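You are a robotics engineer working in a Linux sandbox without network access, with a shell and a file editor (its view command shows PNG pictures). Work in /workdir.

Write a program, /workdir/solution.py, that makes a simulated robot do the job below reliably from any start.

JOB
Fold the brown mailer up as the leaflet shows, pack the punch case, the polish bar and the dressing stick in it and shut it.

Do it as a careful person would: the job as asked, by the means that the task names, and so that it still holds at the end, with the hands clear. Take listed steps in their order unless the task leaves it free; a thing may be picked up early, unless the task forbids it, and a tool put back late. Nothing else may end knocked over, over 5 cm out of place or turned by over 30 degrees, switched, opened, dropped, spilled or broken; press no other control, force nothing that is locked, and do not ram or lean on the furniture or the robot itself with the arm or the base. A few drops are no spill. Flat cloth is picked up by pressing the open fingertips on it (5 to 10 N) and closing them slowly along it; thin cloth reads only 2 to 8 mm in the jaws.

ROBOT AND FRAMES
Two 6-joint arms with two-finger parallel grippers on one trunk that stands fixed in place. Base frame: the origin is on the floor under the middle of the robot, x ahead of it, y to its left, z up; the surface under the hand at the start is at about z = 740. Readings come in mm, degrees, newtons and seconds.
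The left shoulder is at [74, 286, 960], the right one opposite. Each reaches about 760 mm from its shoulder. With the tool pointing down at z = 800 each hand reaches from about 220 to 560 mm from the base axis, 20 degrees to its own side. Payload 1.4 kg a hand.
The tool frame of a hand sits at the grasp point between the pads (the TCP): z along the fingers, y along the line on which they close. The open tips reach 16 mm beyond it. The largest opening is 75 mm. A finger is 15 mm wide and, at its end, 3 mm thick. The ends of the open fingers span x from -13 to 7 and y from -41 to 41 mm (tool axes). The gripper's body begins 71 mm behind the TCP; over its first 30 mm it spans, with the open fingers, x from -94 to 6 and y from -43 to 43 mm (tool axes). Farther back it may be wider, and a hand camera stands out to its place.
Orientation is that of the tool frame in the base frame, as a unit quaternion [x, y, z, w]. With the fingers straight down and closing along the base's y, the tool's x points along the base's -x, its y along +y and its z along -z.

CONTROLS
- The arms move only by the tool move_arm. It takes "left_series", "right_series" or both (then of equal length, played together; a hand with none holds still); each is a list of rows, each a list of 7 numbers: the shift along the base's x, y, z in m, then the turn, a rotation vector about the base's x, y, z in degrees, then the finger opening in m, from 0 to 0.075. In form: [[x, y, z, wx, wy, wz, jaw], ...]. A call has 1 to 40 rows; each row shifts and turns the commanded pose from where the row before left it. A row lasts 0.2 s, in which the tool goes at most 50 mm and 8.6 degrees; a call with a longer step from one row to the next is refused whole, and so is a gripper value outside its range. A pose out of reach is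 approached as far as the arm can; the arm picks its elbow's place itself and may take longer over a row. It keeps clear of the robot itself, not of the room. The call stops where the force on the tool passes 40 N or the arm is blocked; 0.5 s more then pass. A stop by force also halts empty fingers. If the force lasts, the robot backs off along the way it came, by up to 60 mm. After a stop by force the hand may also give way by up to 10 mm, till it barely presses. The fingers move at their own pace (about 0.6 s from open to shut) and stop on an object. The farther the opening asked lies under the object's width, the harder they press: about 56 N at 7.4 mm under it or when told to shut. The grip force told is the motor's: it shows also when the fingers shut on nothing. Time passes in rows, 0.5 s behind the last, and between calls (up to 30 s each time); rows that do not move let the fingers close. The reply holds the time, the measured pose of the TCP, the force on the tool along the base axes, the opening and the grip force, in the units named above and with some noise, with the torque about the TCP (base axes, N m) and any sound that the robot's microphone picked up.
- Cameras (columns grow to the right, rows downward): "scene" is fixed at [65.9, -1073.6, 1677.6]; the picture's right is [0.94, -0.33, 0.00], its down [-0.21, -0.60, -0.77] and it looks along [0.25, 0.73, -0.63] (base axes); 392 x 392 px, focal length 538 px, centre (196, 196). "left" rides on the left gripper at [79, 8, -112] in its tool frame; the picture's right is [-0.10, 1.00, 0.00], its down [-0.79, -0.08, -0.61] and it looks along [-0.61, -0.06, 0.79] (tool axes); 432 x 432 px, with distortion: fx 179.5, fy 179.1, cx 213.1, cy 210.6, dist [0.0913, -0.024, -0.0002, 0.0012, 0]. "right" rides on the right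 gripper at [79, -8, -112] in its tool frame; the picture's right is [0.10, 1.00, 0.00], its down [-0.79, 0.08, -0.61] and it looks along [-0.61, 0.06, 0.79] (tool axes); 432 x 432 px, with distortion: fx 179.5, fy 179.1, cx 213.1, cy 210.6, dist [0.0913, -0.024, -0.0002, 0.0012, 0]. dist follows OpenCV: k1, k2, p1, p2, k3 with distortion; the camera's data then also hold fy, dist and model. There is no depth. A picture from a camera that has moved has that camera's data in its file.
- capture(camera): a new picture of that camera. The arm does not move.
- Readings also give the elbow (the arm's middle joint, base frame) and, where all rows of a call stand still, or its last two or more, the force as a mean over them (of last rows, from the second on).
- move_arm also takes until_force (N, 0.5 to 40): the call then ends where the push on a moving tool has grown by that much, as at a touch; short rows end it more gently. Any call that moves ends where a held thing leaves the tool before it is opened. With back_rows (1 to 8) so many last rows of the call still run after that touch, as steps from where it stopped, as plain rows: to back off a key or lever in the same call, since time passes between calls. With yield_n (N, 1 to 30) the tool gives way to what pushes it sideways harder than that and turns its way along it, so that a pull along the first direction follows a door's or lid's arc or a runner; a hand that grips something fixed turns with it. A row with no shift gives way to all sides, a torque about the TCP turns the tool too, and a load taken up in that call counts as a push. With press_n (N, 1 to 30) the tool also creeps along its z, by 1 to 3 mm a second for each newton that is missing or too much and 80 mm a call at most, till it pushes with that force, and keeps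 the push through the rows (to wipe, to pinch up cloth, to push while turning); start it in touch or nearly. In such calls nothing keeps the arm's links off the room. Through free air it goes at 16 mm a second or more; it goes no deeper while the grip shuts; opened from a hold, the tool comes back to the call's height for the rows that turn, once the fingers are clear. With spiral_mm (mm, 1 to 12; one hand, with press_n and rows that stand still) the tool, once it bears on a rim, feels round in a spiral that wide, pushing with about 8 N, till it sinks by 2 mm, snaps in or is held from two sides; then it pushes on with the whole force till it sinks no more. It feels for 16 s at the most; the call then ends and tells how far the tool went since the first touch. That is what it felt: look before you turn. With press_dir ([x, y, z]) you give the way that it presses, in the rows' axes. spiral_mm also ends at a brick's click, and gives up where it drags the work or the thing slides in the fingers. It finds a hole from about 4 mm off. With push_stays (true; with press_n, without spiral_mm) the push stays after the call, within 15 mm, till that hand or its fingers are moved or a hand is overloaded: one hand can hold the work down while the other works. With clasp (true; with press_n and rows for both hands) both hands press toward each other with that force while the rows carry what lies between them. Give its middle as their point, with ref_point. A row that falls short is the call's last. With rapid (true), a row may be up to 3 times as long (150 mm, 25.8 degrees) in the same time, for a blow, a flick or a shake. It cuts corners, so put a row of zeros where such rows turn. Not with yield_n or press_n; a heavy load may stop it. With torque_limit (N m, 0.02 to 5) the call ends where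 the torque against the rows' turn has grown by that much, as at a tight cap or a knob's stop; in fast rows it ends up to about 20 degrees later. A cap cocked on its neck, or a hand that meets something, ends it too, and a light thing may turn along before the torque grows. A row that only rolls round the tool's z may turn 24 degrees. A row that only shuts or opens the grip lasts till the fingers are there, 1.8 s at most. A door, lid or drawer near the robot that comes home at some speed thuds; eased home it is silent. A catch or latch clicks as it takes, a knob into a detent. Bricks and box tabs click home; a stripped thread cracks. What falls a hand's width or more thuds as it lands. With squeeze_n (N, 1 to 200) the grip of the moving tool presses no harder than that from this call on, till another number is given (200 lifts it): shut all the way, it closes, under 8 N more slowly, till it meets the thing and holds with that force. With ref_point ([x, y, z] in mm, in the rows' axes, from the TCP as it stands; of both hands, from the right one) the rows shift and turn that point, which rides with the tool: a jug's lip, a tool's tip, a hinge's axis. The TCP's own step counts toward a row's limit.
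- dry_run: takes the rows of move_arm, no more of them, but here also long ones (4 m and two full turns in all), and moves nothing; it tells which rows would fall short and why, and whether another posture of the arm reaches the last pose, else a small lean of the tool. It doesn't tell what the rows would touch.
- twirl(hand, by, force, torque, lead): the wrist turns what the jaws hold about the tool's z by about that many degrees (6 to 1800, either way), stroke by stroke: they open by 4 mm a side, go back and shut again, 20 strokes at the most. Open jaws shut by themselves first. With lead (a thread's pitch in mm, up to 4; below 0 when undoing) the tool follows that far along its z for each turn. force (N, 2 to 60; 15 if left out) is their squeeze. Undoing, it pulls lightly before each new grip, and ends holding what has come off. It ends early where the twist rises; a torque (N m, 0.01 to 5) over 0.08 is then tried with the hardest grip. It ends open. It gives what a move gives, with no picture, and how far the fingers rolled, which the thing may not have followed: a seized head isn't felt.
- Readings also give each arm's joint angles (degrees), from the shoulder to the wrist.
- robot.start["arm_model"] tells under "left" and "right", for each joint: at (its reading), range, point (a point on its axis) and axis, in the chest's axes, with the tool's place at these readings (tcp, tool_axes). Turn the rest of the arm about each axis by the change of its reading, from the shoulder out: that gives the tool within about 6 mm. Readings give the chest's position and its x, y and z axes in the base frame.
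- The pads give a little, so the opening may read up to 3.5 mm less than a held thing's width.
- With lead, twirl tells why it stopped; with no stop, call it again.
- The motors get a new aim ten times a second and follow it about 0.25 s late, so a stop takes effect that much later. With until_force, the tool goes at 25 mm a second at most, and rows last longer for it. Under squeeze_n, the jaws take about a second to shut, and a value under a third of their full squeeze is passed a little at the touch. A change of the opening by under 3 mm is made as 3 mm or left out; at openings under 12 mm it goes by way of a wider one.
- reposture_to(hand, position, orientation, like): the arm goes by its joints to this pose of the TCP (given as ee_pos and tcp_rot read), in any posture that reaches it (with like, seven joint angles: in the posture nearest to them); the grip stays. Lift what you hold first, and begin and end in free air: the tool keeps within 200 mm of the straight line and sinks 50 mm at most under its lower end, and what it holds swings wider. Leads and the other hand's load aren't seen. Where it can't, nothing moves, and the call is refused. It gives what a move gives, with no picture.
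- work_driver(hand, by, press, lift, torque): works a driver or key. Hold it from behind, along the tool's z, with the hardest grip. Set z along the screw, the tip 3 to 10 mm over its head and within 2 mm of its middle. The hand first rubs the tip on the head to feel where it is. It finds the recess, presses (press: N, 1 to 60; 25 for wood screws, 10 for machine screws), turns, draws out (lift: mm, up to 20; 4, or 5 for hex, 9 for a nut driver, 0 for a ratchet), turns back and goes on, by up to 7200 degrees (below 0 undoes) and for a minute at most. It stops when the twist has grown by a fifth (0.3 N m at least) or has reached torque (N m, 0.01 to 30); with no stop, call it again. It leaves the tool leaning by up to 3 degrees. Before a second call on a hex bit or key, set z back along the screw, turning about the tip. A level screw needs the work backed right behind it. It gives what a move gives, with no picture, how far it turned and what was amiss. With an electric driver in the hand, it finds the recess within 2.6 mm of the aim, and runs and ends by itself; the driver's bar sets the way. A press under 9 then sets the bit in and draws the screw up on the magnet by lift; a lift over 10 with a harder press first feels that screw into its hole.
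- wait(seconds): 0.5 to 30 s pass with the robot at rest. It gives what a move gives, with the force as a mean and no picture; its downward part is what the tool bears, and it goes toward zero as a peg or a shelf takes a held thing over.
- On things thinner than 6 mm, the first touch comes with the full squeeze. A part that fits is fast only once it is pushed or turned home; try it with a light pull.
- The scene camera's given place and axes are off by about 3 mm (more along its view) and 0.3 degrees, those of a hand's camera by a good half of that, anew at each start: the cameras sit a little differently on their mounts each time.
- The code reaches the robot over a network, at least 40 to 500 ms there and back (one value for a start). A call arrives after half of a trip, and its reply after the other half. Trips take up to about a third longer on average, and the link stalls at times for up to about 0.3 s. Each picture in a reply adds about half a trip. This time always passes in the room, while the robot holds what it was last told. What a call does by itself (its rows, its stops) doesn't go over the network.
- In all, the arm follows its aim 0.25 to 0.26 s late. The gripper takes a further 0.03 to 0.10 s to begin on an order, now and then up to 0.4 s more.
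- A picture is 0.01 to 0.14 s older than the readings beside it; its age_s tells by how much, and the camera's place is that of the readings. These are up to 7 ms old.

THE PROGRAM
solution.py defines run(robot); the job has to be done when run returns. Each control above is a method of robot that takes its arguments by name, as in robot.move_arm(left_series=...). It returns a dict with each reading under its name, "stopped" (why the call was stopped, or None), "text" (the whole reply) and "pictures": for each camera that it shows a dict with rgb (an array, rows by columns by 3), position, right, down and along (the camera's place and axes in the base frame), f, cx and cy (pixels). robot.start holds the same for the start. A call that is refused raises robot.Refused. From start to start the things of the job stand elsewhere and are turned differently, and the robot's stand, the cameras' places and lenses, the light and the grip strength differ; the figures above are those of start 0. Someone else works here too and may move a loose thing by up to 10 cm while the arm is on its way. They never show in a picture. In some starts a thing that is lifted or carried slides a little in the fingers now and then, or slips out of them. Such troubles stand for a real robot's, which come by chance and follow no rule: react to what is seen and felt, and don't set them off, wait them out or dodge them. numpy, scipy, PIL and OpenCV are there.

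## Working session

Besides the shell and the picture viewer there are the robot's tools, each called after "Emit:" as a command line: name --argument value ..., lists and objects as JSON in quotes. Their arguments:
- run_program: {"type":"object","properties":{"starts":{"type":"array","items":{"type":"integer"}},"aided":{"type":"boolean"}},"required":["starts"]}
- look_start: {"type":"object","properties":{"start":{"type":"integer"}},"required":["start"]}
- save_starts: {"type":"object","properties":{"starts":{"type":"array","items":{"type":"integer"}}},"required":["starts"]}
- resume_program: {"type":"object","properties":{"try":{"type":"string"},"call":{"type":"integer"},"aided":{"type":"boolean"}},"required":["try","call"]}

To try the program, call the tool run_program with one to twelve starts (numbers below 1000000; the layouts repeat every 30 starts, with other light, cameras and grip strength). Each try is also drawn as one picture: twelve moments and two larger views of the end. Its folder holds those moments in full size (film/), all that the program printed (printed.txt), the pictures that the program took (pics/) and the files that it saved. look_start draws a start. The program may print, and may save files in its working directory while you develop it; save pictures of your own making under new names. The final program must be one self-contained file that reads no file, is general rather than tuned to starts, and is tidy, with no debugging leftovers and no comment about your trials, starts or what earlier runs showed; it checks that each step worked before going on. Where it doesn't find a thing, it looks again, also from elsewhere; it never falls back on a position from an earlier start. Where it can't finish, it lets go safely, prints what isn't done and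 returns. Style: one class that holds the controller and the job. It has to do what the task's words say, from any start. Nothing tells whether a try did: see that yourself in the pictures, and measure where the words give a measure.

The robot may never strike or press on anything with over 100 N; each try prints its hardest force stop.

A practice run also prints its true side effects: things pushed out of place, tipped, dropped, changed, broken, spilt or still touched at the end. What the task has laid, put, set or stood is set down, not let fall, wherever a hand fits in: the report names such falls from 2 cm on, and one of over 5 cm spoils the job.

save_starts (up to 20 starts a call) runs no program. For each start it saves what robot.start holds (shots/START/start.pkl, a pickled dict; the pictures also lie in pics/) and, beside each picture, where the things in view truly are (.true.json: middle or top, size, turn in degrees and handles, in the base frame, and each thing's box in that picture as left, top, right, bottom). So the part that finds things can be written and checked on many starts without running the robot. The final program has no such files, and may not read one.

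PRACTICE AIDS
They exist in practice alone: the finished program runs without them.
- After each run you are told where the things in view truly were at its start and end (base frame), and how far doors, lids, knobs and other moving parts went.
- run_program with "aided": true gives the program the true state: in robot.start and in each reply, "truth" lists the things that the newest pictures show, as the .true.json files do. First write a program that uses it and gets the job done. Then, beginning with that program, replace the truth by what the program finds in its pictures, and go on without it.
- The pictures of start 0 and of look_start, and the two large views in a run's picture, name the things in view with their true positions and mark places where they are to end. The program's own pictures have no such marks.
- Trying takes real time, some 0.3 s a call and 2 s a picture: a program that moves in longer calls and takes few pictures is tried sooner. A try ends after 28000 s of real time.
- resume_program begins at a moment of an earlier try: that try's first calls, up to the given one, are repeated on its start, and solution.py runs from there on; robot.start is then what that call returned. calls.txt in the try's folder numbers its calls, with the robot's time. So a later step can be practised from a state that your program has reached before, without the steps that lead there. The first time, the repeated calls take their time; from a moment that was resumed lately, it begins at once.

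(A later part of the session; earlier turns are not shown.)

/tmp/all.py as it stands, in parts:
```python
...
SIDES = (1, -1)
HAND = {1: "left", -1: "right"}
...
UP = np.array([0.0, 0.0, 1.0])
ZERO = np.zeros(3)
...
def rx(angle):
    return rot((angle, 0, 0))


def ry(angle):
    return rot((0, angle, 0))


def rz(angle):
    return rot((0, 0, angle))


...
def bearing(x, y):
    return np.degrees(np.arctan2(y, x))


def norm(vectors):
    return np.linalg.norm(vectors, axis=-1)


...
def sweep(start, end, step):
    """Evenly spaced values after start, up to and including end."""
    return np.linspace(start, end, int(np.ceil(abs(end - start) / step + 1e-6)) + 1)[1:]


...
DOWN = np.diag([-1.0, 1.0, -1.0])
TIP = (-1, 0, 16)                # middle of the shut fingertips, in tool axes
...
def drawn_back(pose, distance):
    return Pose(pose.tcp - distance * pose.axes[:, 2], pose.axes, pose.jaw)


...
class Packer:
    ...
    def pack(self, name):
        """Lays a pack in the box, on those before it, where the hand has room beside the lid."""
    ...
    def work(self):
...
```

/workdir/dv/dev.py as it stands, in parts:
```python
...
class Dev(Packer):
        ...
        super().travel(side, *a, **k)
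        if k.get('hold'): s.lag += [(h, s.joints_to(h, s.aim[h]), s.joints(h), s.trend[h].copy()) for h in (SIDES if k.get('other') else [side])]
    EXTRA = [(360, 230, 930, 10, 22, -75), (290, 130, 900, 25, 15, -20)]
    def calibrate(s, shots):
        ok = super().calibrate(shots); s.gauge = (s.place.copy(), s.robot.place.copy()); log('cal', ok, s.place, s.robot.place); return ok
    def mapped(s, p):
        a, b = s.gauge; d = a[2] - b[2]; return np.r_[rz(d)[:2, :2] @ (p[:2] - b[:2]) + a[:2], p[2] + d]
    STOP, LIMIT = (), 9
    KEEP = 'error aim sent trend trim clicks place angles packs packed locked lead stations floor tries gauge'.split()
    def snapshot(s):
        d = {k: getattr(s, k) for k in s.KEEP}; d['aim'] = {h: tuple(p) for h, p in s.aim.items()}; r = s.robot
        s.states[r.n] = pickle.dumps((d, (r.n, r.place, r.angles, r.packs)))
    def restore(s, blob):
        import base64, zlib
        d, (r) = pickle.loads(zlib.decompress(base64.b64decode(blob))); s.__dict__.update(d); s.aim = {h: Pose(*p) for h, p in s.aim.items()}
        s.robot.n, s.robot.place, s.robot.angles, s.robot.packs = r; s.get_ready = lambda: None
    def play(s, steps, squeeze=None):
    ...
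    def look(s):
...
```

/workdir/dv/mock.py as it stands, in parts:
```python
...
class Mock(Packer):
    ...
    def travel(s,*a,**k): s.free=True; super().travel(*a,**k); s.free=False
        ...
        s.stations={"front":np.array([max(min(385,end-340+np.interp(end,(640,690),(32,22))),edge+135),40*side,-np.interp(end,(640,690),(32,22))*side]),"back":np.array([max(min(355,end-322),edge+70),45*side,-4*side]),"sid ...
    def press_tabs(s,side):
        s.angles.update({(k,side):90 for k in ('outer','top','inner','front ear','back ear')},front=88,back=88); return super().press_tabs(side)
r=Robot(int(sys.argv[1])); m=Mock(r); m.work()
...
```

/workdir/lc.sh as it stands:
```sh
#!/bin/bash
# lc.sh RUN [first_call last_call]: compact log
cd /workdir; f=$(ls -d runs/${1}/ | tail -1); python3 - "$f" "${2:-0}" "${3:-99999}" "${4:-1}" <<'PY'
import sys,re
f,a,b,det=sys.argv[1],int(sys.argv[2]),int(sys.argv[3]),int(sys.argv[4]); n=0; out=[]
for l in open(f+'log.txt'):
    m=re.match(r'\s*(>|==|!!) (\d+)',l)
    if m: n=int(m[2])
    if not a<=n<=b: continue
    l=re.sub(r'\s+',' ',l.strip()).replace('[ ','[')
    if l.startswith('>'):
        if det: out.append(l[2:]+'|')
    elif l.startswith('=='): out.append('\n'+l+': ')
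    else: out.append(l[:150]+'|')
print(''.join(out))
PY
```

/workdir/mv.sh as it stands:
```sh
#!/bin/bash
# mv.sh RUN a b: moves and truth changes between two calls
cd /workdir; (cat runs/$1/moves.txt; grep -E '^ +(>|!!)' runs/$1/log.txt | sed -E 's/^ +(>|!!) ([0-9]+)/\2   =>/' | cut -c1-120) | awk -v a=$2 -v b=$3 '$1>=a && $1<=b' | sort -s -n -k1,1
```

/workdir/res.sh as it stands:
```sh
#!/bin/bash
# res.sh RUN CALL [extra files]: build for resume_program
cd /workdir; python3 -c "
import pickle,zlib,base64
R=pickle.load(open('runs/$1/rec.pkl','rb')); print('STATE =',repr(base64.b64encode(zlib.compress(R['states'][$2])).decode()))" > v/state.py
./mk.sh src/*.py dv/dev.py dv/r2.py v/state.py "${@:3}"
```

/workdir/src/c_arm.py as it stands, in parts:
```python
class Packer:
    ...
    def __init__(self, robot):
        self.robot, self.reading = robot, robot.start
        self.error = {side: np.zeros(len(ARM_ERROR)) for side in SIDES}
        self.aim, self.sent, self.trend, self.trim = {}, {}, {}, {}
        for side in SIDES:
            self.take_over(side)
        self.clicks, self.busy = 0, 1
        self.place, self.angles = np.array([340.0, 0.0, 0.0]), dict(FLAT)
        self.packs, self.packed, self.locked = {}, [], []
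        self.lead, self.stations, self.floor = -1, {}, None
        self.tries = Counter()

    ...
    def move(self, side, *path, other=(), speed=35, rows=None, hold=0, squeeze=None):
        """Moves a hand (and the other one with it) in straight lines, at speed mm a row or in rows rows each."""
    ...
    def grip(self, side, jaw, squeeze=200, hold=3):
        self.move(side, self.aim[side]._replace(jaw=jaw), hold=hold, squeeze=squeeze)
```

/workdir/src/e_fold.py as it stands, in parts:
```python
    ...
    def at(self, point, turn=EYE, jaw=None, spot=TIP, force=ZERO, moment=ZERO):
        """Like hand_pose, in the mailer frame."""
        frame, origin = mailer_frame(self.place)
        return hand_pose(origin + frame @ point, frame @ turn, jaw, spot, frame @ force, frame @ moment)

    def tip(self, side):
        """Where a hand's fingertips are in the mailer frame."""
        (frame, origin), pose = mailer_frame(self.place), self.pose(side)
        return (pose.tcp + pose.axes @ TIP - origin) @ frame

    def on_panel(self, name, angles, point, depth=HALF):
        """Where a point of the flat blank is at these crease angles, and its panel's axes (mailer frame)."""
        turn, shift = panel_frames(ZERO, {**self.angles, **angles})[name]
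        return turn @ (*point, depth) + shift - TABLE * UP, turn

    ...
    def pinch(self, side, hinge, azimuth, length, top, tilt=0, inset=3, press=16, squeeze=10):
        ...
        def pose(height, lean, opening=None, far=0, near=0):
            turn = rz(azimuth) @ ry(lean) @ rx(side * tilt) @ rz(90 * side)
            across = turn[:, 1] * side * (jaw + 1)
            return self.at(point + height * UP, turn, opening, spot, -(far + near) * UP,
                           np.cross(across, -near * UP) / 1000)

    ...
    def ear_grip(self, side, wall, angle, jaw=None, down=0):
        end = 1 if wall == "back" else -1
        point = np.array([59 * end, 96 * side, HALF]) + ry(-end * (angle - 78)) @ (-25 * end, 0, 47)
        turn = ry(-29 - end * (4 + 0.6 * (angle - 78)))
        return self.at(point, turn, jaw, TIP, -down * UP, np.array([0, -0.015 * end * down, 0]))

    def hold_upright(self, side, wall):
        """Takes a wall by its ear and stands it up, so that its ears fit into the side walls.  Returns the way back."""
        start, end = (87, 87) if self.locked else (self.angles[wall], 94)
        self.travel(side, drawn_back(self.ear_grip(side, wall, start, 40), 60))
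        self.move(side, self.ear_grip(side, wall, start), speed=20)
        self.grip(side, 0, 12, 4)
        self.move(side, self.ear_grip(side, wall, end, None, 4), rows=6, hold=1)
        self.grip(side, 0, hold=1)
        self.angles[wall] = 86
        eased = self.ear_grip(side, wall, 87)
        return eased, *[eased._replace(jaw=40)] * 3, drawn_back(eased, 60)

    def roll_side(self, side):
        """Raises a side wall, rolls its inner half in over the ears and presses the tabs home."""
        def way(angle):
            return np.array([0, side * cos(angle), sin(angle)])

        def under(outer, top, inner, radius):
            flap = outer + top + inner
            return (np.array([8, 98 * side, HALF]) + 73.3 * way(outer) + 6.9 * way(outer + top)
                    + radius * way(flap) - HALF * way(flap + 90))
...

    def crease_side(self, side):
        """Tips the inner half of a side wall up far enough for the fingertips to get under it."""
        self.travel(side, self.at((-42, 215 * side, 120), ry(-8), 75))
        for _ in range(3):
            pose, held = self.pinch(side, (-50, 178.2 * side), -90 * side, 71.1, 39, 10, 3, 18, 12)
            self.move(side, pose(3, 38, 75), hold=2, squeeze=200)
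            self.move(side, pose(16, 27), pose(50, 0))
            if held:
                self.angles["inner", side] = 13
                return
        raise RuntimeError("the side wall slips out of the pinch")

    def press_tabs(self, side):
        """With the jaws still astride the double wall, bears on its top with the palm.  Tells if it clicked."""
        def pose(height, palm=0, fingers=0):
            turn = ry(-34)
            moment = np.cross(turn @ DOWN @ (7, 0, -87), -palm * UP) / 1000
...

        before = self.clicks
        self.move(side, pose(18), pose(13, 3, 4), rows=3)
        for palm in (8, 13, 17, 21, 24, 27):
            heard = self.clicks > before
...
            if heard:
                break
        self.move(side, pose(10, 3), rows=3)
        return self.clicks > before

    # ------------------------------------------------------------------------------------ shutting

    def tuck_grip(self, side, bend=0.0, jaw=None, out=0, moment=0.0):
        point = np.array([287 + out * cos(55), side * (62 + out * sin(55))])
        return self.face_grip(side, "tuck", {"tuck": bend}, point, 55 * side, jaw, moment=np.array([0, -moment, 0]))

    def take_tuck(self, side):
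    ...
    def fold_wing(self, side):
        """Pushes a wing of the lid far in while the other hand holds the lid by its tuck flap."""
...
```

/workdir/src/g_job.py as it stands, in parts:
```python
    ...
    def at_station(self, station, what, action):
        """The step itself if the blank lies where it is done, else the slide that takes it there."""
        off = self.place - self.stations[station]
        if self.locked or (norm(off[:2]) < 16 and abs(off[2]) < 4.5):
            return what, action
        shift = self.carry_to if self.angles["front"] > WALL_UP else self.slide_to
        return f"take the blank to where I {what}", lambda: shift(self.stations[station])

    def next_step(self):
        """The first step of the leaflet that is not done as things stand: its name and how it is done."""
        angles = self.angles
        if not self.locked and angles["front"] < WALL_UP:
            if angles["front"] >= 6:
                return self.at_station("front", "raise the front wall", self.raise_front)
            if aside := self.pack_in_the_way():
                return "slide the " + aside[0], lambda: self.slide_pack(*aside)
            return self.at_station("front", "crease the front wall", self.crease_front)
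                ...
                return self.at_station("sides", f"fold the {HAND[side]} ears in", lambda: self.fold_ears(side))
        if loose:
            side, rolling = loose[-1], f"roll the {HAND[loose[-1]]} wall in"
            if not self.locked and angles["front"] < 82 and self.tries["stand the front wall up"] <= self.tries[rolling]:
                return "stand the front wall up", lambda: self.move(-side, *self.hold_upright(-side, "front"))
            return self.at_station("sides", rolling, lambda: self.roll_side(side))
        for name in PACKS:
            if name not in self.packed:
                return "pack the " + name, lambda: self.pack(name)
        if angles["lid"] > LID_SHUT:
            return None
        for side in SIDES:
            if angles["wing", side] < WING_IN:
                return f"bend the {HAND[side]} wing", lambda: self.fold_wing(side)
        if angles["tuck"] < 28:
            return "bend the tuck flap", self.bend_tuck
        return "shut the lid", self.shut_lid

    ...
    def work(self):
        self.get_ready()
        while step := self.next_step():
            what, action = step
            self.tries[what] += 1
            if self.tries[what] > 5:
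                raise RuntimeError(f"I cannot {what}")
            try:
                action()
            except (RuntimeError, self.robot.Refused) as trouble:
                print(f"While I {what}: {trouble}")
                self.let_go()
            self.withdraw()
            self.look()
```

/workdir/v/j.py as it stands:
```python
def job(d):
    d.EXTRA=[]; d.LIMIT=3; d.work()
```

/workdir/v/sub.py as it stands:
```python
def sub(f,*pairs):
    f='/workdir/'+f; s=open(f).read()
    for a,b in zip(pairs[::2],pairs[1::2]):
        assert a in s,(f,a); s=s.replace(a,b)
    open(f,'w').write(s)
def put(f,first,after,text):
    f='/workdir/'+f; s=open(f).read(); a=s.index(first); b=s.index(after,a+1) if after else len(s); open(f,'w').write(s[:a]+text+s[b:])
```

```bash
cd /workdir && grep ' T ' runs/085_start7/log.txt; ./mv.sh 085_start7 311 322 | grep -v settle | cut -c1-130
```

```text
   T sq6 9.3 4.3 71.4 108.7
   T (0, 200, 4) 8.5 55.0 73.2 106.9
   T (0, 6, 4) 9.2 9.9 73.3 106.9
   T (0, 6, 8) 9.2 9.2 73.3 106.8
   T (10.5, 200, 5) 10.3 1.1 76.2 103.1
   T (15, 200, 3) 15.3 0.1 76.3 103.0
   T (9, 200, 4) 9.3 4.6 77.3 103.0
   T (15, 200, 3) 15.3 0.1 77.3 102.0
   T (8, 200, 4) 8.7 33.8 77.7 102.6
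   T (15, 200, 3) 14.7 0.1 77.6 101.7
   T (0, 12, 6) 9.0 19.3 78.0 102.2
   T (15, 200, 3) 15.0 0.1 78.0 101.3
   T (0, 16, 6) 8.7 35.6 78.3 102.0
   T (0, 3, 6) 8.7 35.7 78.3 102.0
   T (15, 200, 3) 14.7 0.1 78.2 101.1
   T (8.5, 200, 4) 8.7 32.1 78.6 101.7
311 grip:726 r at[12 -96 20] e[1. 1.7 4.1] r[0 0 1] F[0 0 4] j9.2/9
312 grip:726 r at[12 -96 20] e[0.2 2.1 1.3] r[0 0 1] F[0 1 1] j10.3/1
312   => rto=76 rin=103
313 grip:726 r at[12 -96 20] e[-1.7 0.7 0.2] r[0 0 1] F[-1 0 2] j15.3/0
314 grip:726 r at[12 -96 20] e[-2.5 0.5 -1.5] r[0 1 1] F[0 1 2] j9.3/5
315 grip:726 r at[12 -96 20] e[-3.4 0.5 -1.9] r[0 1 1] F[1 0 2] j15.3/0
316 grip:726 r at[12 -96 20] e[-3.6 0.5 -2.2] r[0 1 1] F[0 0 1] j8.7/34
317 grip:726 r at[12 -96 20] e[-3.4 0.1 -2.2] r[0 1 1] F[-1 0 0] j14.7/0
318 grip:726 r at[12 -96 20] e[-4.8 0.4 -2.9] r[0 1 1] F[0 0 1] j9.0/19
319 grip:726 r at[12 -96 20] e[-4.6 -0.1 -2.9] r[0 1 1] F[1 1 1] j15.0/0
320 grip:726 r at[12 -96 20] e[-4.7 0.5 -3. ] r[0 1 1] F[0 0 1] j8.7/36
321 grip:726 r at[12 -96 20] e[-4.7 0.5 -3. ] r[0 1 1] F[0 0 1] j8.7/36
322 grip:726 r at[12 -96 20] e[-5.1 -0.6 -3.5] r[0 1 1] F[0 1 0] j14.7/0
```

```bash
cd /workdir && cat > v/p.py <<'EOF'
exec(open('v/sub.py').read())
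put('src/e_fold.py','    def roll_side(self','    def crease_side(self','''    def on_side(self, side, outer, top, inner, radius):
        """A point on the face of the inner wall that lay on the table, and that face's inward normal."""
        angles = {("outer", side): outer, ("top", side): top, ("inner", side): inner}
        point, axes = self.on_panel(("inner", side), angles, (8, (178.2 + radius) * side), 0)
        return point, axes[:, 2]

    def inner_finger(self, side, point, tilt, jaw, force=ZERO, lean=33):
        turn = rz(side * 15 * min(1, tilt / 30) * (lean - 10) / 23) @ ry(-lean) @ rx(-side * tilt)
        return self.at(point, turn, jaw, (4 * (lean > 12), -side * jaw / 2, 16), force)

    def astride(self, side, top, inner, radius):
        """One finger behind the standing outer wall, the other on the inner wall."""
        point, inward = self.on_side(side, 88, top, inner, radius)
        wide = 101 - side * point[1]
        high = np.clip(point[2] - 35, 0, np.sqrt(max(75 ** 2 - wide ** 2, 0)))
        push = 2 * (inward[2] - side * inward[1])
        return self.inner_finger(side, point, bearing(wide, high), np.hypot(wide, high), push * UP)

    def lift_side(self, side):
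        """Gets the fingertips under a side wall's edge, raises it and opens the jaws over its top."""
        def pose(stage, radius, lean=33, clear=4, jaw=0):
            point, inward = self.on_side(side, *stage, radius)
            return self.inner_finger(side, point - clear * inward, 50, jaw, inward, lean)

        stages = [(3, 2, 18), (15, 5, 20), (30, 7, 22), (45, 8, 22), (65, 8, 22), (80, 8, 22)]
        self.move(side, self.inner_finger(side, (8, 262 * side, 7), 50, 0, lean=10), speed=20)
        self.move(side, self.inner_finger(side, (8, 238 * side, 6), 50, 0, lean=10), speed=8)
        self.move(side, *map(pose, stages, np.linspace(55, 44, 6), np.linspace(10, 33, 6)), speed=12)
        self.angles.update({("outer", side): 88, ("top", side): 30, ("inner", side): 30})
        self.move(side, pose(stages[-1], 44, clear=2, jaw=75), hold=2)
        self.move(side, *[self.astride(side, *stage) for stage in ((30, 25, 44), (55, 28, 46), (75, 30, 48), (90, 35, 51))],
                  rows=3, squeeze=200)

    def push_side(self, side):
        """Raises a side wall that was rolled before and has sprung open."""
        def pose(outer):
            tilt = min(115 - outer, 72)
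            point = self.on_panel(("outer", side), {("outer", side): outer}, (8, 153 * side), 0)[0]
            return self.inner_finger(side, point + 75 * rx(-side * tilt) @ (0, -side, 0), tilt, 75)

        start = self.angles["outer", side] - 14
        self.move(side, drawn_back(pose(start), 50))
        self.move(side, *map(pose, [start, *sweep(start, 88, 10)]), speed=12, squeeze=200)

    def roll_side(self, side):
        """Raises a side wall, rolls its inner half in over the ears and presses the tabs home."""
        sprung = self.angles["outer", side] > 30 and self.angles["top", side] + self.angles["inner", side] > 70
        if self.angles["outer", side] + self.angles["top", side] + self.angles["inner", side] < 11:
            self.crease_side(side)
        self.travel(side, self.inner_finger(side, (8, 270 * side, 60 + 60 * sprung), 50, 75 * sprung, lean=10))
        release = self.hold_upright(-side, "back")
        (self.push_side if sprung else self.lift_side)(side)
        self.angles.update({("outer", side): 89, ("top", side): 82, ("inner", side): 98})
        closing = [(95, 48, 54), (95, 60, 56), (95, 72, 58), (92, 84, 58), (90, 90, 58)]
        self.move(side, *[self.astride(side, *stage) for stage in closing], rows=3)
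        if any(self.press_tabs(side) for _ in range(3)):
            self.locked.append(side)
            self.grip(side, 30, hold=2)
        else:
            opening = [(90, 90, 58), (60, 100, 50), (55, 70, 46), (45, 50, 44)]
            self.move(side, *[self.astride(side, *stage) for stage in opening], rows=3, squeeze=200)
            self.grip(side, 75, hold=1)
            self.angles.update({("outer", side): 48, ("top", side): 48, ("inner", side): 59})
        self.move(side, drawn_back(self.aim[side], 100), speed=20)
        self.move(-side, *release)

''')
put('src/e_fold.py','    def press_tabs(self','    # ------------------------------------------------------------------------------------ shutting','''    def press_tabs(self, side):
        """Closes the double wall, then holds it lightly and bears on its top with the palm.  Tells if it clicked."""
        def pose(height, palm=0, fingers=0):
            turn = ry(-34)
            moment = np.cross(turn @ DOWN @ (7, 0, -87), -palm * UP) / 1000
            return self.at((10, 95 * side, height), turn, None, TIP, -(palm + fingers) * UP, moment)

        before = self.clicks
        self.grip(side, 0)
        if self.opening(side) < 5:
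            return False
        self.move(side, pose(18)._replace(jaw=14), hold=2)
        self.grip(side, 0, 6, 5)
        self.move(side, pose(13, 3, 4), rows=3)
        for palm in (8, 13, 17, 21, 25):
            heard = self.clicks > before
            self.move(side, pose(max(7, self.tip(side)[2] - 4), palm, 3), rows=3, hold=1)
            if heard or self.reading[HAND[side] + "_force"][2] > 30:
                break
        self.move(side, pose(12, 2), rows=3)
        return self.clicks > before

''')
EOF
python3 v/p.py; python3 dv/mock.py 2 1 | grep -E 'roll|upright|_side'| grep -vE 'press_tabs.*rack/.\.(top|outer)[^h]*$' | cut -c1-160
cat > v/j2.py <<'EOF'
def job(d):
    d.EXTRA=[]; d.LIMIT=3
    old=d.press_tabs
    d.press_tabs=lambda side: (d.grip(side,0) or False) if d.tries['roll the right wall in']<2 else old(side)
    d.work()
EOF
./res.sh 083_start7 274 v/j2.py; grep -E "^ +(!!|>) 3(2[3-9]|3)" runs/085_start7/log.txt | cut -c1-80
```

```text
roll_side:1118/crease_side:1141 r rack/r.back_ear=0 l rack/l.back_ear=1
roll_side:1127 r rack/r.outer=6 r rack/r.top=4 r rack/r.inner=5 l rack/l.outer=6 l rack/l.top=4 l rack/l.inner=5
{'slide the punch case': 2, 'slide the dressing stick': 1, 'take the blank to where I crease the front wall': 1, 'crease the front wall': 1, 'raise the front wa
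   > 325 rto=79
   !! 327 ['heard: click, click']
   > 328 rin=100
   > 332 front=88 lbaea=81
```

Emit:
resume_program --try "083_start7" --call 274 --aided true

```text
start 7: the program ran to its end; ended at 801 s after 140 calls; force stops 0; side effects: none; picture: runs/086_start7/film.png
truly, at the start (base frame, mm): brown mailer middle [411.0, -13.0, 741.0], turned -62.0 degrees; punch case middle [592.0, 372.0, 748.0], turned -73.0 degrees; brown mailer inside top [414.0, -12.0, 743.0], turned -62.0 degrees; polish bar middle [364.0, -326.0, 748.0], turned 78.0 degrees; dressing stick middle [617.0, -187.0, 748.0], turned -50.0 degrees; brown mailer left outer wall middle [348.0, 106.0, 741.0], turned to -0.0 degrees (shut 90.0, open 0.0); brown mailer left wall top middle [329.0, 141.0, 741.0], turned to 0.0 degrees (shut 90.0, open 0.0); brown mailer left inner wall middle [311.0, 176.0, 741.0], turned to 0.0 degrees (shut 90.0, open 0.0); brown mailer left front ear middle [271.0, 50.0, 741.0], turned to -0.0 degrees (shut 90.0, open 0.0); brown mailer left back ear middle [437.0, 138.0, 741.0], turned to 0.0 degrees (shut 90.0, open 0.0); brown mailer right front ear middle [384.0, -165.0, 741.0], turned to -0.0 degrees (shut 90.0, open 0.0); brown mailer front wall middle [327.0, -58.0, 741.0], turned to -0.0 degrees (shut 90.0, open 0.0); brown mailer back wall middle [495.0, 31.0, 741.0], turned to -0.0 degrees (shut 90.0, open 0.0); brown mailer left lid wing middle [525.0, 176.0, 741.0], turned to 0.0 degrees (shut 90.0, open 0.0); brown mailer right wall top middle [493.0, -168.0, 741.0], turned to 0.0 degrees (shut 90.0, open 0.0); brown mailer right outer wall middle [474.0, -133.0, 741.0], turned to -0.0 degrees (shut 90.0, open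 0.0)
truly, at the end (base frame, mm): brown mailer middle [393.0, -11.0, 741.0], turned -89.0 degrees; punch case middle [543.0, 350.0, 748.0], turned -74.0 degrees; brown mailer inside top [397.0, -11.0, 743.0], turned -89.0 degrees; polish bar middle [371.0, -396.0, 748.0], turned 79.0 degrees; dressing stick middle [537.0, -354.0, 748.0], turned -61.0 degrees; brown mailer left lid wing middle [456.0, 103.0, 872.0], turned to -14.4 degrees (shut 90.0, open 0.0); brown mailer right lid wing middle [452.0, -125.0, 872.0], turned to 0.1 degrees (shut 90.0, open 0.0); brown mailer right wall top middle [395.0, -106.0, 815.0], turned to 89.1 degrees (shut 90.0, open 0.0); brown mailer right outer wall middle [395.0, -110.0, 778.0], turned to 89.6 degrees (shut 90.0, open 0.0); brown mailer right front ear middle [361.0, -107.0, 777.0], turned to 89.5 degrees (shut 90.0, open 0.0); brown mailer left front ear middle [359.0, 86.0, 777.0], turned to 85.0 degrees (shut 90.0, open 0.0); brown mailer right inner wall middle [395.0, -102.0, 779.0], turned to 90.3 degrees (shut 90.0, open 0.0); brown mailer left back ear middle [424.0, 89.0, 776.0], turned to 80.5 degrees (shut 90.0, open 0.0); brown mailer left inner wall middle [391.0, 203.0, 742.0], turned to 0.0 degrees (shut 90.0, open 0.0); brown mailer left wall top middle [391.0, 164.0, 742.0], turned to -0.1 degrees (shut 90.0, open 0.0); brown mailer tuck flap middle [449.0, -10.0, 962.0], turned to 0.0 degrees (shut 90.0, open 0.0)
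truly, parts that move: brown mailer left outer wall turns from 90 (shut) to 0 (open) degrees: -0 at the start, -0 to 0.4 on the way, 0 at the end; brown mailer left wall top turns from 90 (shut) to 0 (open) degrees: 0 at the start, -0.1 to 0 on the way, -0.1 at the end; brown mailer left inner wall turns from 90 (shut) to 0 (open) degrees: 0 at the start, 0 to 0 on the way, 0 at the end; brown mailer left front ear turns from 90 (shut) to 0 (open) degrees: -0 at the start, -0 to 85.6 on the way, 85 at the end; brown mailer left back ear turns from 90 (shut) to 0 (open) degrees: 0 at the start, 0 to 91.1 on the way, 80.5 at the end; brown mailer right front ear turns from 90 (shut) to 0 (open) degrees: -0 at the start, -0 to 90 on the way, 89.5 at the end; brown mailer front wall turns from 90 (shut) to 0 (open) degrees: -0 at the start, -0 to 88.5 on the way, 88.5 at the end; brown mailer back wall turns from 90 (shut) to 0 (open) degrees: -0 at the start, -0 to 91.1 on the way, 91.1 at the end
```

```bash
cd /workdir && ./lc.sh 086_start7 290 700 | sed -E 's/look \[[^]]*\] off truth \[[^]]*\] //; s/stopped in row [0-9]+ //g; s/the commanded pose is now the measured one//g' | cut -c1-650
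```

```text
290 rin=15|291 rbaea=88 rou=78 rto=8 rin=26|292 rou=81 rin=23|293 rou=89 rto=92 rin=36|294 rto=82 rin=98|!! 294 ['heard: click, click', '(right hand): the held thing left the tool; ']|295 m=[394 -4 -1]|298 m=[394 -9 1]|301 lbaea=79 m=[434 -28 14]|moved [42.5 -17.4 15.3]|
== 306 t=596 take the blank to where I roll the right wall in: 310 front=88 m=[392 -15 -1]|312 m=[392 -9 -1]|moved [-1.5 -0.6 0.3]|
== 320 t=621 roll the right wall in: 324 lbaea=90 m=[392 -13 -1]|325 back=91|331 m=[392 -11 1]|338 rfrea=90 rto=85|341 rin=94|358 rto=88|359 rin=91|363 lbaea=80|moved [1.1 0.5 0.7]|
== 367 t=710 roll the right wall in: 371 lbaea=90|410 lbaea=80|moved [0.7 -0.6 1. ]|
== 414 t=799 roll the right wall in: DONE {'slide the punch case': 1, 'slide the polish bar': 2, 'slide the dressing stick': 2, 'take the blank to where I crease the front wall': 1, 'crea|
```

```bash
cd /workdir && ./mv.sh 086_start7 331 360 | grep -v settle | cut -c1-110 | sed -E 's/ r\[[^]]*\]//'
```

```text
331 press_tabs:1155 r at[10 -95 18] e[-2.9 -1.6 -3.1] F[2 0 -1] j14.4/0
331   => m=[392 -11   1]
332 grip:726 r at[10 -95 18] e[-1.9 -0.8 -2.1] F[2 0 1] j9.0/22
333 press_tabs:1157 r at[10 -95 13] e[-2.6 -1. 2.4] F[0 0 13] j9.0/22
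334 press_tabs:1160 r at[10 -95 11] e[-2.2 -2. 3.6] F[-4 -2 17] j8.8/22
335 press_tabs:1160 r at[10 -95 11] e[-2.5 -2. 3.8] F[-6 -3 24] j9.0/23
336 press_tabs:1160 r at[10 -95 11] e[-2.5 -2.4 3.6] F[-5 -1 24] j9.0/23
337 press_tabs:1160 r at[10 -95 10] e[-4.2 -4.1 -0.3] F[-7 -3 27] j9.0/23
338 press_tabs:1160 r at[10 -95 7] e[-4.4 -4.6 1.6] F[-8 -1 33] j9.0/23
338   => rfrea=90 rto=85
339 press_tabs:1163 r at[10 -95 12] e[-0.6 -1.5 1.3] F[-4 -2 3] j9.0/23
340 grip:726 r at[10 -95 12] e[-0.6 -1.4 1.3] F[-2 -2 2] j9.0/23
341 press_tabs:1155 r at[10 -95 18] e[-0.2 -0.7 1.2] F[2 1 -1] j13.9/0
341   => rin=94
342 grip:726 r at[10 -95 18] e[-0.7 -0.9 1.4] F[0 1 0] j9.2/18
343 press_tabs:1157 r at[10 -95 13] e[-0.9 -0.9 6.3] F[-2 -1 13] j9.2/19
344 press_tabs:1160 r at[10 -95 15] e[-1. -1.4 3.2] F[-3 -1 12] j9.2/18
345 press_tabs:1160 r at[10 -95 15] e[-1.5 -1.8 3.9] F[-4 -2 20] j9.2/18
346 press_tabs:1160 r at[10 -95 14] e[-1.3 -2.1 2.7] F[-6 -2 24] j9.2/18
347 press_tabs:1160 r at[10 -95 13] e[-1.2 -3. -0.9] F[-7 -3 25] j9.4/20
348 press_tabs:1160 r at[10 -95 8] e[-4. -5.4 -1. ] F[-5 0 30] j9.2/19
349 press_tabs:1163 r at[10 -95 12] e[1.7 -1.2 1.2] F[-1 0 0] j9.4/8
350 grip:726 r at[10 -95 12] e[1.7 -1.1 1.2] F[0 1 2] j8.5/57
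351 press_tabs:1155 r at[10 -95 18] e[0.7 -0.5 -0.1] F[3 2 -3] j13.7/0
352 grip:726 r at[10 -95 18] e[0.7 -0.8 -0.3] F[1 2 0] j9.2/21
353 press_tabs:1157 r at[10 -95 13] e[0. -1. 4.6] F[-4 0 15] j9.2/21
354 press_tabs:1160 r at[10 -95 14] e[-0.1 -1. 3.7] F[-3 -1 14] j9.0/21
355 press_tabs:1160 r at[10 -95 13] e[-0.3 -1.5 3.7] F[-3 -1 20] j9.0/21
356 press_tabs:1160 r at[10 -95 13] e[-0.4 -1.6 3.2] F[-5 0 24] j9.0/20
357 press_tabs:1160 r at[10 -95 12] e[-2. -3. -0.2] F[-6 -2 26] j9.2/21
358 press_tabs:1160 r at[10 -95 8] e[-1.8 -3.7 0.5] F[-7 -3 31] j9.2/21
358   => rto=88
359 press_tabs:1163 r at[10 -95 12] e[2.4 -0.8 1.8] F[-1 1 1] j9.0/21
359   => rin=91
360 roll_side:1126 r at[17 -80 63] e[-9.4 -6.4 -12.9] F[0 0 3] j66.1/0
```

```bash
cd /workdir && cat > v/p.py <<'EOF'
exec(open('v/sub.py').read())
sub('src/e_fold.py','''        release = self.hold_upright(-side, "back")
''','''        release, clicks = self.hold_upright(-side, "back"), self.clicks
''','''        if any(self.press_tabs(side) for _ in range(3)):
            self.locked.append(side)
            self.grip(side, 30, hold=2)
''','''        for jaw in (9.7, 9.2, 10.2):
            self.grip(side, 0)
            if self.opening(side) > 5:
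                self.press_tabs(side, jaw)
            if self.clicks > clicks:
                self.clicked.append(side)
                self.grip(side, 30, hold=2)
                break
''')
put('src/e_fold.py','    def press_tabs(self','    # ------------------------------------------------------------------------------------ shutting','''    def press_tabs(self, side, jaw):
        """With the jaws loosely astride the double wall, bears on its top with the palm."""
        def pose(height, palm=0):
            turn = ry(-34)
            moment = np.cross(turn @ DOWN @ (7, 0, -87), -palm * UP) / 1000
            return self.at((10, 95 * side, height), turn, None, TIP, -palm * UP, moment)

        self.move(side, pose(17)._replace(jaw=14), hold=2)
        self.move(side, pose(13, 3)._replace(jaw=jaw), rows=3, hold=1)
        for palm in (10, 16, 21, 25):
            self.move(side, pose(max(7, self.tip(side)[2] - 4), palm), rows=3, hold=1)
            if self.reading[HAND[side] + "_force"][2] > 28:
                break
        self.move(side, pose(12, 2), rows=3)

''')
sub('src/c_arm.py','self.packs, self.packed, self.locked = {}, [], []','self.packs, self.packed, self.clicked, self.locked = {}, [], [], []')
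sub('src/g_job.py','''    def next_step(self):''','''    def note_locks(self):
        """A side wall is locked when it stays shut by itself, and has clicked or been pressed twice."""
        for side in SIDES:
            shut = self.angles["outer", side] > 80 and self.angles["top", side] + self.angles["inner", side] > 160
            if shut and side not in self.locked and (side in self.clicked or self.tries[f"roll the {HAND[side]} wall in"] > 1):
                self.locked.append(side)

    def next_step(self):''','''            self.look()
''','''            self.look()
            self.note_locks()
''')
sub('dv/dev.py','packed locked','packed clicked locked')
sub('dv/mock.py','def press_tabs(s,side):','def press_tabs(s,side,jaw):','return super().press_tabs(side)','super().press_tabs(side,jaw)')
EOF
python3 v/p.py; python3 dv/mock.py 2 1 | tail -1 | cut -c1-50;  ./res.sh 083_start7 274 v/j.py
```

```text
{'slide the punch case': 2, 'slide the dressing st
```

Emit:
resume_program --try "083_start7" --call 274 --aided true

```text
start 7: the program ran to its end; ended at 826 s after 163 calls; force stops 1, the hardest at 40 N; side effects: none; picture: runs/087_start7/film.png
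truly, at the start (base frame, mm): brown mailer middle [411.0, -13.0, 741.0], turned -62.0 degrees; punch case middle [592.0, 372.0, 748.0], turned -73.0 degrees; brown mailer inside top [414.0, -12.0, 743.0], turned -62.0 degrees; polish bar middle [364.0, -326.0, 748.0], turned 78.0 degrees; dressing stick middle [617.0, -187.0, 748.0], turned -50.0 degrees; brown mailer left outer wall middle [348.0, 106.0, 741.0], turned to -0.0 degrees (shut 90.0, open 0.0); brown mailer left wall top middle [329.0, 141.0, 741.0], turned to 0.0 degrees (shut 90.0, open 0.0); brown mailer left inner wall middle [311.0, 176.0, 741.0], turned to 0.0 degrees (shut 90.0, open 0.0); brown mailer left front ear middle [271.0, 50.0, 741.0], turned to -0.0 degrees (shut 90.0, open 0.0); brown mailer left back ear middle [437.0, 138.0, 741.0], turned to 0.0 degrees (shut 90.0, open 0.0); brown mailer right front ear middle [384.0, -165.0, 741.0], turned to -0.0 degrees (shut 90.0, open 0.0); brown mailer front wall middle [327.0, -58.0, 741.0], turned to -0.0 degrees (shut 90.0, open 0.0); brown mailer back wall middle [495.0, 31.0, 741.0], turned to -0.0 degrees (shut 90.0, open 0.0); brown mailer left lid wing middle [525.0, 176.0, 741.0], turned to 0.0 degrees (shut 90.0, open 0.0); brown mailer right wall top middle [493.0, -168.0, 741.0], turned to 0.0 degrees (shut 90.0, open 0.0); brown mailer right outer wall middle [474.0, -133.0, 741.0], turned to -0.0 degrees (shut 90.0, open 0.0)
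truly, at the end (base frame, mm): brown mailer middle [397.0, 10.0, 741.0], turned -74.0 degrees; punch case middle [543.0, 350.0, 748.0], turned -74.0 degrees; brown mailer inside top [401.0, 11.0, 743.0], turned -74.0 degrees; polish bar middle [371.0, -396.0, 748.0], turned 79.0 degrees; dressing stick middle [537.0, -354.0, 748.0], turned -61.0 degrees; brown mailer left lid wing middle [433.0, 138.0, 872.0], turned to -14.4 degrees (shut 90.0, open 0.0); brown mailer tuck flap middle [461.0, 29.0, 962.0], turned to 0.0 degrees (shut 90.0, open 0.0); brown mailer left back ear middle [402.0, 115.0, 777.0], turned to 80.4 degrees (shut 90.0, open 0.0); brown mailer right wall top middle [424.0, -81.0, 815.0], turned to 81.3 degrees (shut 90.0, open 0.0); brown mailer right lid wing middle [490.0, -82.0, 872.0], turned to -1.1 degrees (shut 90.0, open 0.0); brown mailer lid middle [458.0, 28.0, 872.0], turned to -0.8 degrees (shut 90.0, open 0.0); brown mailer left front ear middle [338.0, 94.0, 777.0], turned to 85.3 degrees (shut 90.0, open 0.0); brown mailer right front ear middle [391.0, -91.0, 777.0], turned to 89.5 degrees (shut 90.0, open 0.0); brown mailer left wall top middle [349.0, 178.0, 742.0], turned to -0.2 degrees (shut 90.0, open 0.0); brown mailer left inner wall middle [338.0, 216.0, 742.0], turned to 0.2 degrees (shut 90.0, open 0.0); brown mailer left outer wall middle [360.0, 140.0, 742.0], turned to 0.0 degrees (shut 90.0, open 0.0)
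truly, parts that move: brown mailer left outer wall turns from 90 (shut) to 0 (open) degrees: -0 at the start, -0.1 to 0.4 on the way, 0 at the end; brown mailer left wall top turns from 90 (shut) to 0 (open) degrees: 0 at the start, -1.1 to 0 on the way, -0.2 at the end; brown mailer left inner wall turns from 90 (shut) to 0 (open) degrees: 0 at the start, 0 to 1.4 on the way, 0.2 at the end; brown mailer left front ear turns from 90 (shut) to 0 (open) degrees: -0 at the start, -0 to 87.5 on the way, 85.3 at the end; brown mailer left back ear turns from 90 (shut) to 0 (open) degrees: 0 at the start, 0 to 92.7 on the way, 80.4 at the end; brown mailer right front ear turns from 90 (shut) to 0 (open) degrees: -0 at the start, -0 to 90 on the way, 89.5 at the end; brown mailer front wall turns from 90 (shut) to 0 (open) degrees: -0 at the start, -0 to 88.1 on the way, 88.1 at the end; brown mailer back wall turns from 90 (shut) to 0 (open) degrees: -0 at the start, -0 to 88.5 on the way, 88.5 at the end
While I roll the left wall in: the side wall slips out of the pinch
While I roll the left wall in: the arm was stopped: stopped in row 2 (left hand): the force on the tool passed its limit at 40 N (the readings are from after the stop); the commanded pose is now the measured one
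While I roll the left wall in: the side wall slips out of the pinch
```

```bash
cd /workdir && cat > lc2.sh <<'EOF'
#!/bin/bash
# lc2.sh RUN a b [width]: compact log without the look noise
cd /workdir; ./lc.sh $1 ${2:-0} ${3:-9999} ${5:-1} | sed -E 's/look \[[^]]*\] off truth \[[^]]*\] //; s/stopped in row [0-9]+ //g; s/; the commanded pose is now the measured one//g; s/the readings are from after[^|]*//g; s/approached as far as the arm can//g; s/the held thing left the tool/LEFT/g; s/take the blank to where I/to:/' | cut -c1-${4:-600}
EOF
chmod +x lc2.sh; ./lc2.sh 087_start7 290 900
```

```text
293 lbaea=88|294 back=85|298 rbaea=88 rou=77 rto=8 rin=31|299 rou=80 rin=29|300 rou=89 rto=23 rin=106|301 rto=51 rin=123|!! 301 ['(right hand): LEFT']|302 rfrea=90 rto=55|305 rto=60 rin=120|!! 305 ['(right hand): LEFT']|307 rto=75 rin=105|308 rto=80 rin=100|!! 308 ['heard: click, click']|313 lbaea=79 m=[424 -30 14]|moved [32.7 -20.1 15. ]|
== 318 t=618 roll the left wall in: 326 m=[423 -26 13]|327 lbaea=85|328 lbaea=88|329 lbaea=81|337 front=88 m=[421 -22 13]|338 lbaea=85|339 lbaea=89|340 lbaea=81|347 lbaea=88|348 lbaea=93|349 lbaea=81|moved [-4. 8.8 -0.3]|
== 355 t=686 roll the left wall in: 364 m=[418 -16 13]|366 lbaea=85|367 lbaea=81|372 lbaea=83|373 lbaea=87|374 lbaea=81|!! 381 ["left hand out of reach, : row 6 (row 6: the arm would meet the robot's body; s"]|!! 382 ["left hand out of reach, : row 1 (row 1: the arm would meet the robot's body; s"]|!! 383 ["left hand out of reach, : row 1 (row 1: the arm would meet the robot's body; s"]|384 lbaea=90 m=[394 3 10]|385 lbaea=80 m=[386 15 11]|387 back=88|388 tilt=8|389 m=[390 14 14] tilt=6|390 m=[395 13 16]|!! 394 ['(left hand): the force on the tool passed its limit at 40 N (|moved [-26.1 32.8 3.
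== 402 t=773 roll the left wall in: !! 408 ["left hand out of reach, : row 2 (row 2: the arm would meet the robot's body; s"]|!! 409 ["left hand out of reach, : row 1 (row 1: the arm would meet the robot's body; s"]|!! 410 ["left hand out of reach, : row 1 (row 1: the arm would meet the robot's body; s"]|!! 418 ["left hand out of reach, : row 2 (row 2: the arm would meet the robot's body; s"]|!! 419 ["left hand out of reach, : row 1 (row 1: the arm would meet the robot's body; s"]|!! 420 ["left hand out of reach, : row 1 (row 1: the arm would meet the robot's body; s"]|!! 427 ["left hand out o
== 437 t=824 roll the left wall in: DONE {'slide the punch case': 1, 'slide the polish bar': 2, 'slide the dressing stick': 2, 'to: crease the front wall': 1, 'crea|
```

```bash
cd /workdir && ./mv.sh 087_start7 318 341 | grep -v settle | cut -c1-120 | head -24; ./mv.sh 087_start7 274 286 | grep -E 'pinch' | cut -c1-120
```

```text
319 crease_side:1139 l at[-42 215 120] e[0.3 2.2 4.4] r[0 0 0] F[-1 2 1] j75.0/0
320 pinch:874 l at[-42 219 30] e[-1.5 1.8 3.9] r[0 0 0] F[-2 1 2] j75.0/0
321 pinch:875 l at[-42 219 8] e[-2.6 2.8 3.1] r[0 0 0] F[-1 0 2] j75.0/0
325 pinch:877 l at[-42 219 0] e[-1. 2.7 -1.8] r[1 0 0] F[0 -1 19] j74.7/0
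326 pinch:878 l at[-42 218 6] e[0.3 -3.6 -3.4] r[0 0 0] F[-1 0 15] j50.9/0
326   => m=[423 -26  13]
327 pinch:880 l at[-42 209 25] e[2.2 -5.8 -8.5] r[-1 -1 0] F[-3 4 13] j50.2/0
327   => lbaea=85
328 crease_side:1142 l at[-42 210 27] e[0.8 3.7 0.7] r[1 0 -1] F[-1 1 0] j74.8/0
328   => lbaea=88
329 crease_side:1143 l at[-42 218 51] e[3.2 -2.7 -0.7] r[0 0 -1] F[5 -4 -1] j75.0/0
329   => lbaea=81
330 pinch:874 l at[-42 219 30] e[1.7 -1.9 -2.2] r[0 0 0] F[3 -3 -1] j75.0/0
331 pinch:875 l at[-42 219 8] e[1.4 -1.4 -1.1] r[0 0 0] F[-2 1 2] j75.0/0
336 pinch:877 l at[-42 219 0] e[-3.8 4.8 -1.6] r[1 0 0] F[0 0 20] j75.0/0
337 pinch:878 l at[-42 218 6] e[-1.9 1.1 -3.1] r[0 0 0] F[0 -1 14] j49.0/1
337   => front=88 m=[421 -22  13]
338 pinch:880 l at[-42 209 25] e[-0.3 -2.3 -8.7] r[-1 -1 0] F[-2 4 12] j48.4/0
338   => lbaea=85
339 crease_side:1142 l at[-42 210 27] e[-0.3 7.4 1.3] r[2 0 -1] F[1 -1 0] j74.8/0
339   => lbaea=89
340 crease_side:1143 l at[-42 218 51] e[-0.3 0.7 -1.2] r[0 0 -1] F[1 -2 0] j75.0/0
340   => lbaea=81
341 pinch:874 l at[-42 219 30] e[-1. 0.6 -0.1] r[0 1 0] F[2 -3 1] j75.0/0
276 pinch:874 r at[-42 -219 30] e[-0.8 0.7 -1.2] r[0 0 0] F[1 1 2] j75.0/0
277 pinch:875 r at[-42 -219 8] e[-1.1 0.3 -0.2] r[0 0 0] F[0 1 1] j75.0/0
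278 pinch:877 r at[-42 -219 0] e[-1.2 -1.5 0.7] r[-1 0 0] F[0 1 22] j74.7/0
279 pinch:878 r at[-42 -218 6] e[-1.4 1.2 -0.7] r[0 0 0] F[-3 -2 18] j66.8/13
280 pinch:880 r at[-42 -209 25] e[0.8 6.8 -8.3] r[1 -1 -1] F[-1 0 11] j49.4/0
283 pinch:874 r at[-42 -219 30] e[0.1 0.5 -0.3] r[0 0 0] F[-1 1 2] j75.0/0
284 pinch:875 r at[-42 -219 8] e[-0.7 -0.2 -0.3] r[0 0 0] F[3 1 -1] j75.0/0
285 pinch:877 r at[-42 -219 0] e[-1.6 -2.3 0.7] r[-1 0 0] F[-2 2 22] j74.7/0
286 pinch:878 r at[-42 -218 6] e[-1.7 -0.1 -0.2] r[0 1 -1] F[-4 -3 20] j69.1/13
```

```bash
cd /workdir && cat > v/p.py <<'EOF'
exec(open('v/sub.py').read())
sub('src/e_fold.py','(-50, 178.2 * side), -90 * side, 71.1, 39, 10, 3, 18, 12)','(-42, 178.2 * side), -90 * side, 71.1, 39, 8, 3, 18, 12)',
'''            turn = rz(azimuth) @ ry(lean) @ rx(side * tilt) @ rz(90 * side)''','''            back = tilt + max(0, tilt) * max(0, lean - 10) / 25
            turn = rz(azimuth) @ ry(lean) @ rx(side * back) @ rz(90 * side)''',
'''        eased = self.ear_grip(side, wall, 87)
        return eased, *[eased._replace(jaw=40)] * 3, drawn_back(eased, 60)''','''        opened = self.aim[side]._replace(jaw=40)
        return *[opened] * 5, drawn_back(opened, 60)''')
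sub('src/g_job.py','if self.locked or (norm(off[:2]) < 16 and abs(off[2]) < 4.5):','if norm(off[:2]) < 16 and abs(off[2]) < 4.5:',
'''return "pack the " + name, lambda: self.pack(name)''','''return self.at_station("sides", "pack the " + name, lambda: self.pack(name))''',
'''return f"bend the {HAND[side]} wing", lambda: self.fold_wing(side)''','''return self.at_station("sides", f"bend the {HAND[side]} wing", lambda: self.fold_wing(side))''',
'''return "bend the tuck flap", self.bend_tuck''','''return self.at_station("sides", "bend the tuck flap", self.bend_tuck)''')
EOF
python3 v/p.py; python3 dv/mock.py 2 1 | grep -E 'crease_side'| cut -c1-160;  ./res.sh 087_start7 318 v/j.py
```

```text
roll_side:1119/crease_side:1147 r rack/r.back_ear=0 l rack/l.back_ear=1
```

Emit:
resume_program --try "087_start7" --call 318 --aided true

```text
start 7: the program ran to its end; ended at 1006 s after 199 calls; force stops 0; side effects: none; picture: runs/088_start7/film.png
truly, at the start (base frame, mm): brown mailer middle [411.0, -13.0, 741.0], turned -62.0 degrees; punch case middle [592.0, 372.0, 748.0], turned -73.0 degrees; brown mailer inside top [414.0, -12.0, 743.0], turned -62.0 degrees; polish bar middle [364.0, -326.0, 748.0], turned 78.0 degrees; dressing stick middle [617.0, -187.0, 748.0], turned -50.0 degrees; brown mailer left outer wall middle [348.0, 106.0, 741.0], turned to -0.0 degrees (shut 90.0, open 0.0); brown mailer left wall top middle [329.0, 141.0, 741.0], turned to 0.0 degrees (shut 90.0, open 0.0); brown mailer left inner wall middle [311.0, 176.0, 741.0], turned to 0.0 degrees (shut 90.0, open 0.0); brown mailer left front ear middle [271.0, 50.0, 741.0], turned to -0.0 degrees (shut 90.0, open 0.0); brown mailer left back ear middle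 [437.0, 138.0, 741.0], turned to 0.0 degrees (shut 90.0, open 0.0); brown mailer right front ear middle [384.0, -165.0, 741.0], turned to -0.0 degrees (shut 90.0, open 0.0); brown mailer front wall middle [327.0, -58.0, 741.0], turned to -0.0 degrees (shut 90.0, open 0.0); brown mailer back wall middle [495.0, 31.0, 741.0], turned to -0.0 degrees (shut 90.0, open 0.0); brown mailer left lid wing middle [525.0, 176.0, 741.0], turned to 0.0 degrees (shut 90.0, open 0.0); brown mailer right wall top middle [493.0, -168.0, 741.0], turned to 0.0 degrees (shut 90.0, open 0.0); brown mailer right outer wall middle [474.0, -133.0, 741.0], turned to -0.0 degrees (shut 90.0, open 0.0)
truly, at the end (base frame, mm): brown mailer left wall top middle [394.0, 85.0, 814.0], turned to 90.8 degrees (shut 90.0, open 0.0); brown mailer right wall top middle [389.0, -105.0, 815.0], turned to 79.5 degrees (shut 90.0, open 0.0); brown mailer left outer wall middle [394.0, 89.0, 778.0], turned to 89.6 degrees (shut 90.0, open 0.0); brown mailer left lid wing middle [395.0, 76.0, 785.0], turned to 92.5 degrees (shut 90.0, open 0.0); brown mailer right outer wall middle [388.0, -108.0, 778.0], turned to 89.7 degrees (shut 90.0, open 0.0); brown mailer right lid wing middle [390.0, -97.0, 785.0], turned to 89.2 degrees (shut 90.0, open 0.0); brown mailer left inner wall middle [394.0, 81.0, 778.0], turned to 88.7 degrees (shut 90.0, open 0.0); brown mailer right inner wall middle [389.0, -101.0, 780.0], turned to 99.9 degrees (shut 90.0, open 0.0); brown mailer lid middle [392.0, -10.0, 812.0], turned to 91.3 degrees (shut 90.0, open 0.0); brown mailer front wall middle [332.0, -8.0, 778.0], turned to 89.3 degrees (shut 90.0, open 0.0); brown mailer tuck flap middle [335.0, -8.0, 777.0], turned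 to 88.4 degrees (shut 90.0, open 0.0); brown mailer back wall middle [450.0, -12.0, 778.0], turned to 91.0 degrees (shut 90.0, open 0.0); scrap tray middle [494.0, -472.0, 755.0], turned -88.0 degrees
truly, parts that move: brown mailer left outer wall turns from 90 (shut) to 0 (open) degrees: -0 at the start, -0.1 to 90 on the way, 89.6 at the end; brown mailer left wall top turns from 90 (shut) to 0 (open) degrees: 0 at the start, -0.8 to 91.4 on the way, 90.8 at the end; brown mailer left inner wall turns from 90 (shut) to 0 (open) degrees: 0 at the start, 0 to 102.6 on the way, 88.7 at the end; brown mailer left front ear turns from 90 (shut) to 0 (open) degrees: -0 at the start, -0 to 89.6 on the way, 89.5 at the end; brown mailer left back ear turns from 90 (shut) to 0 (open) degrees: 0 at the start, 0 to 89.6 on the way, 89.5 at the end; brown mailer right front ear turns from 90 (shut) to 0 (open) degrees: -0 at the start, -0 to 90 on the way, 89.5 at the end; brown mailer front wall turns from 90 (shut) to 0 (open) degrees: -0 at the start, -0 to 89.5 on the way, 89.3 at the end; brown mailer back wall turns from 90 (shut) to 0 (open) degrees: -0 at the start, -0 to 91 on the way, 91 at the end
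```

```bash
cd /workdir && ./lc2.sh 088_start7 318 900
```

```text
== 318 t=619 to: roll the left wall in: 319 front=88 back=87|321 m=[420 -31 14]|322 m=[390 -13 -1]|324 m=[392 -9 -1]|moved [-1.6 1.2 0.5]|
== 330 t=640 roll the left wall in: 337 lin=9|338 lbaea=86 lin=39|339 lin=15|340 lbaea=81|349 lou=73 lto=9 lin=29|350 lbaea=88 lou=77 lin=26|351 lfrea=90 lou=90 lto=74 lin=52|352 lto=77 lin=102|!! 352 ['(left hand): LEFT']|354 lto=80 lin=99|!! 354 ['heard: click, click']|357 lto=90 lin=90|moved [1.7 -1.6 -0.4]|
== 368 t=719 pack the punch case: pack punch [532.6 365.5 107.3] true [543. 350. 748. -74. 0.]|moved [-0.2 0.2 -0.1]|
== 390 t=760 pack the polish bar: pack polis [377.3 -386.6 80. ] true [371. -396. 748. 79. 0.]|moved [0.3 -0.2 0.1]|
== 414 t=803 pack the dressing stick: pack dress [539.2 -339.4 118.6] true [537. -354. 748. -61. 0.]|moved [0. -0.1 -0.1]|
== 440 t=849 bend the left wing: 450 lwi=168|452 lwi=93|moved [-0.5 0.1 0. ]|
== 458 t=887 bend the right wing: 469 back=90 rwi=167|470 rwi=89|moved [-1.8 0.3 -0.6]|
== 476 t=925 bend the tuck flap: 490 tuck=77|491 tuck=41|moved [-0.1 -0.3 0.1]|
== 498 t=965 shut the lid: 507 lid=28 tuck=77|508 lid=48 tuck=108|509 lid=66|510 lid=70 tuck=104|511 lid=91 tuck=88|moved [-0.2 -0.2 0.1]|
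== 517 t=1004 None: DONE {'slide the punch case': 1, 'slide the polish bar': 2, 'slide the dressing stick': 2, 'to: crease the front wall': 1, 'crea|
```

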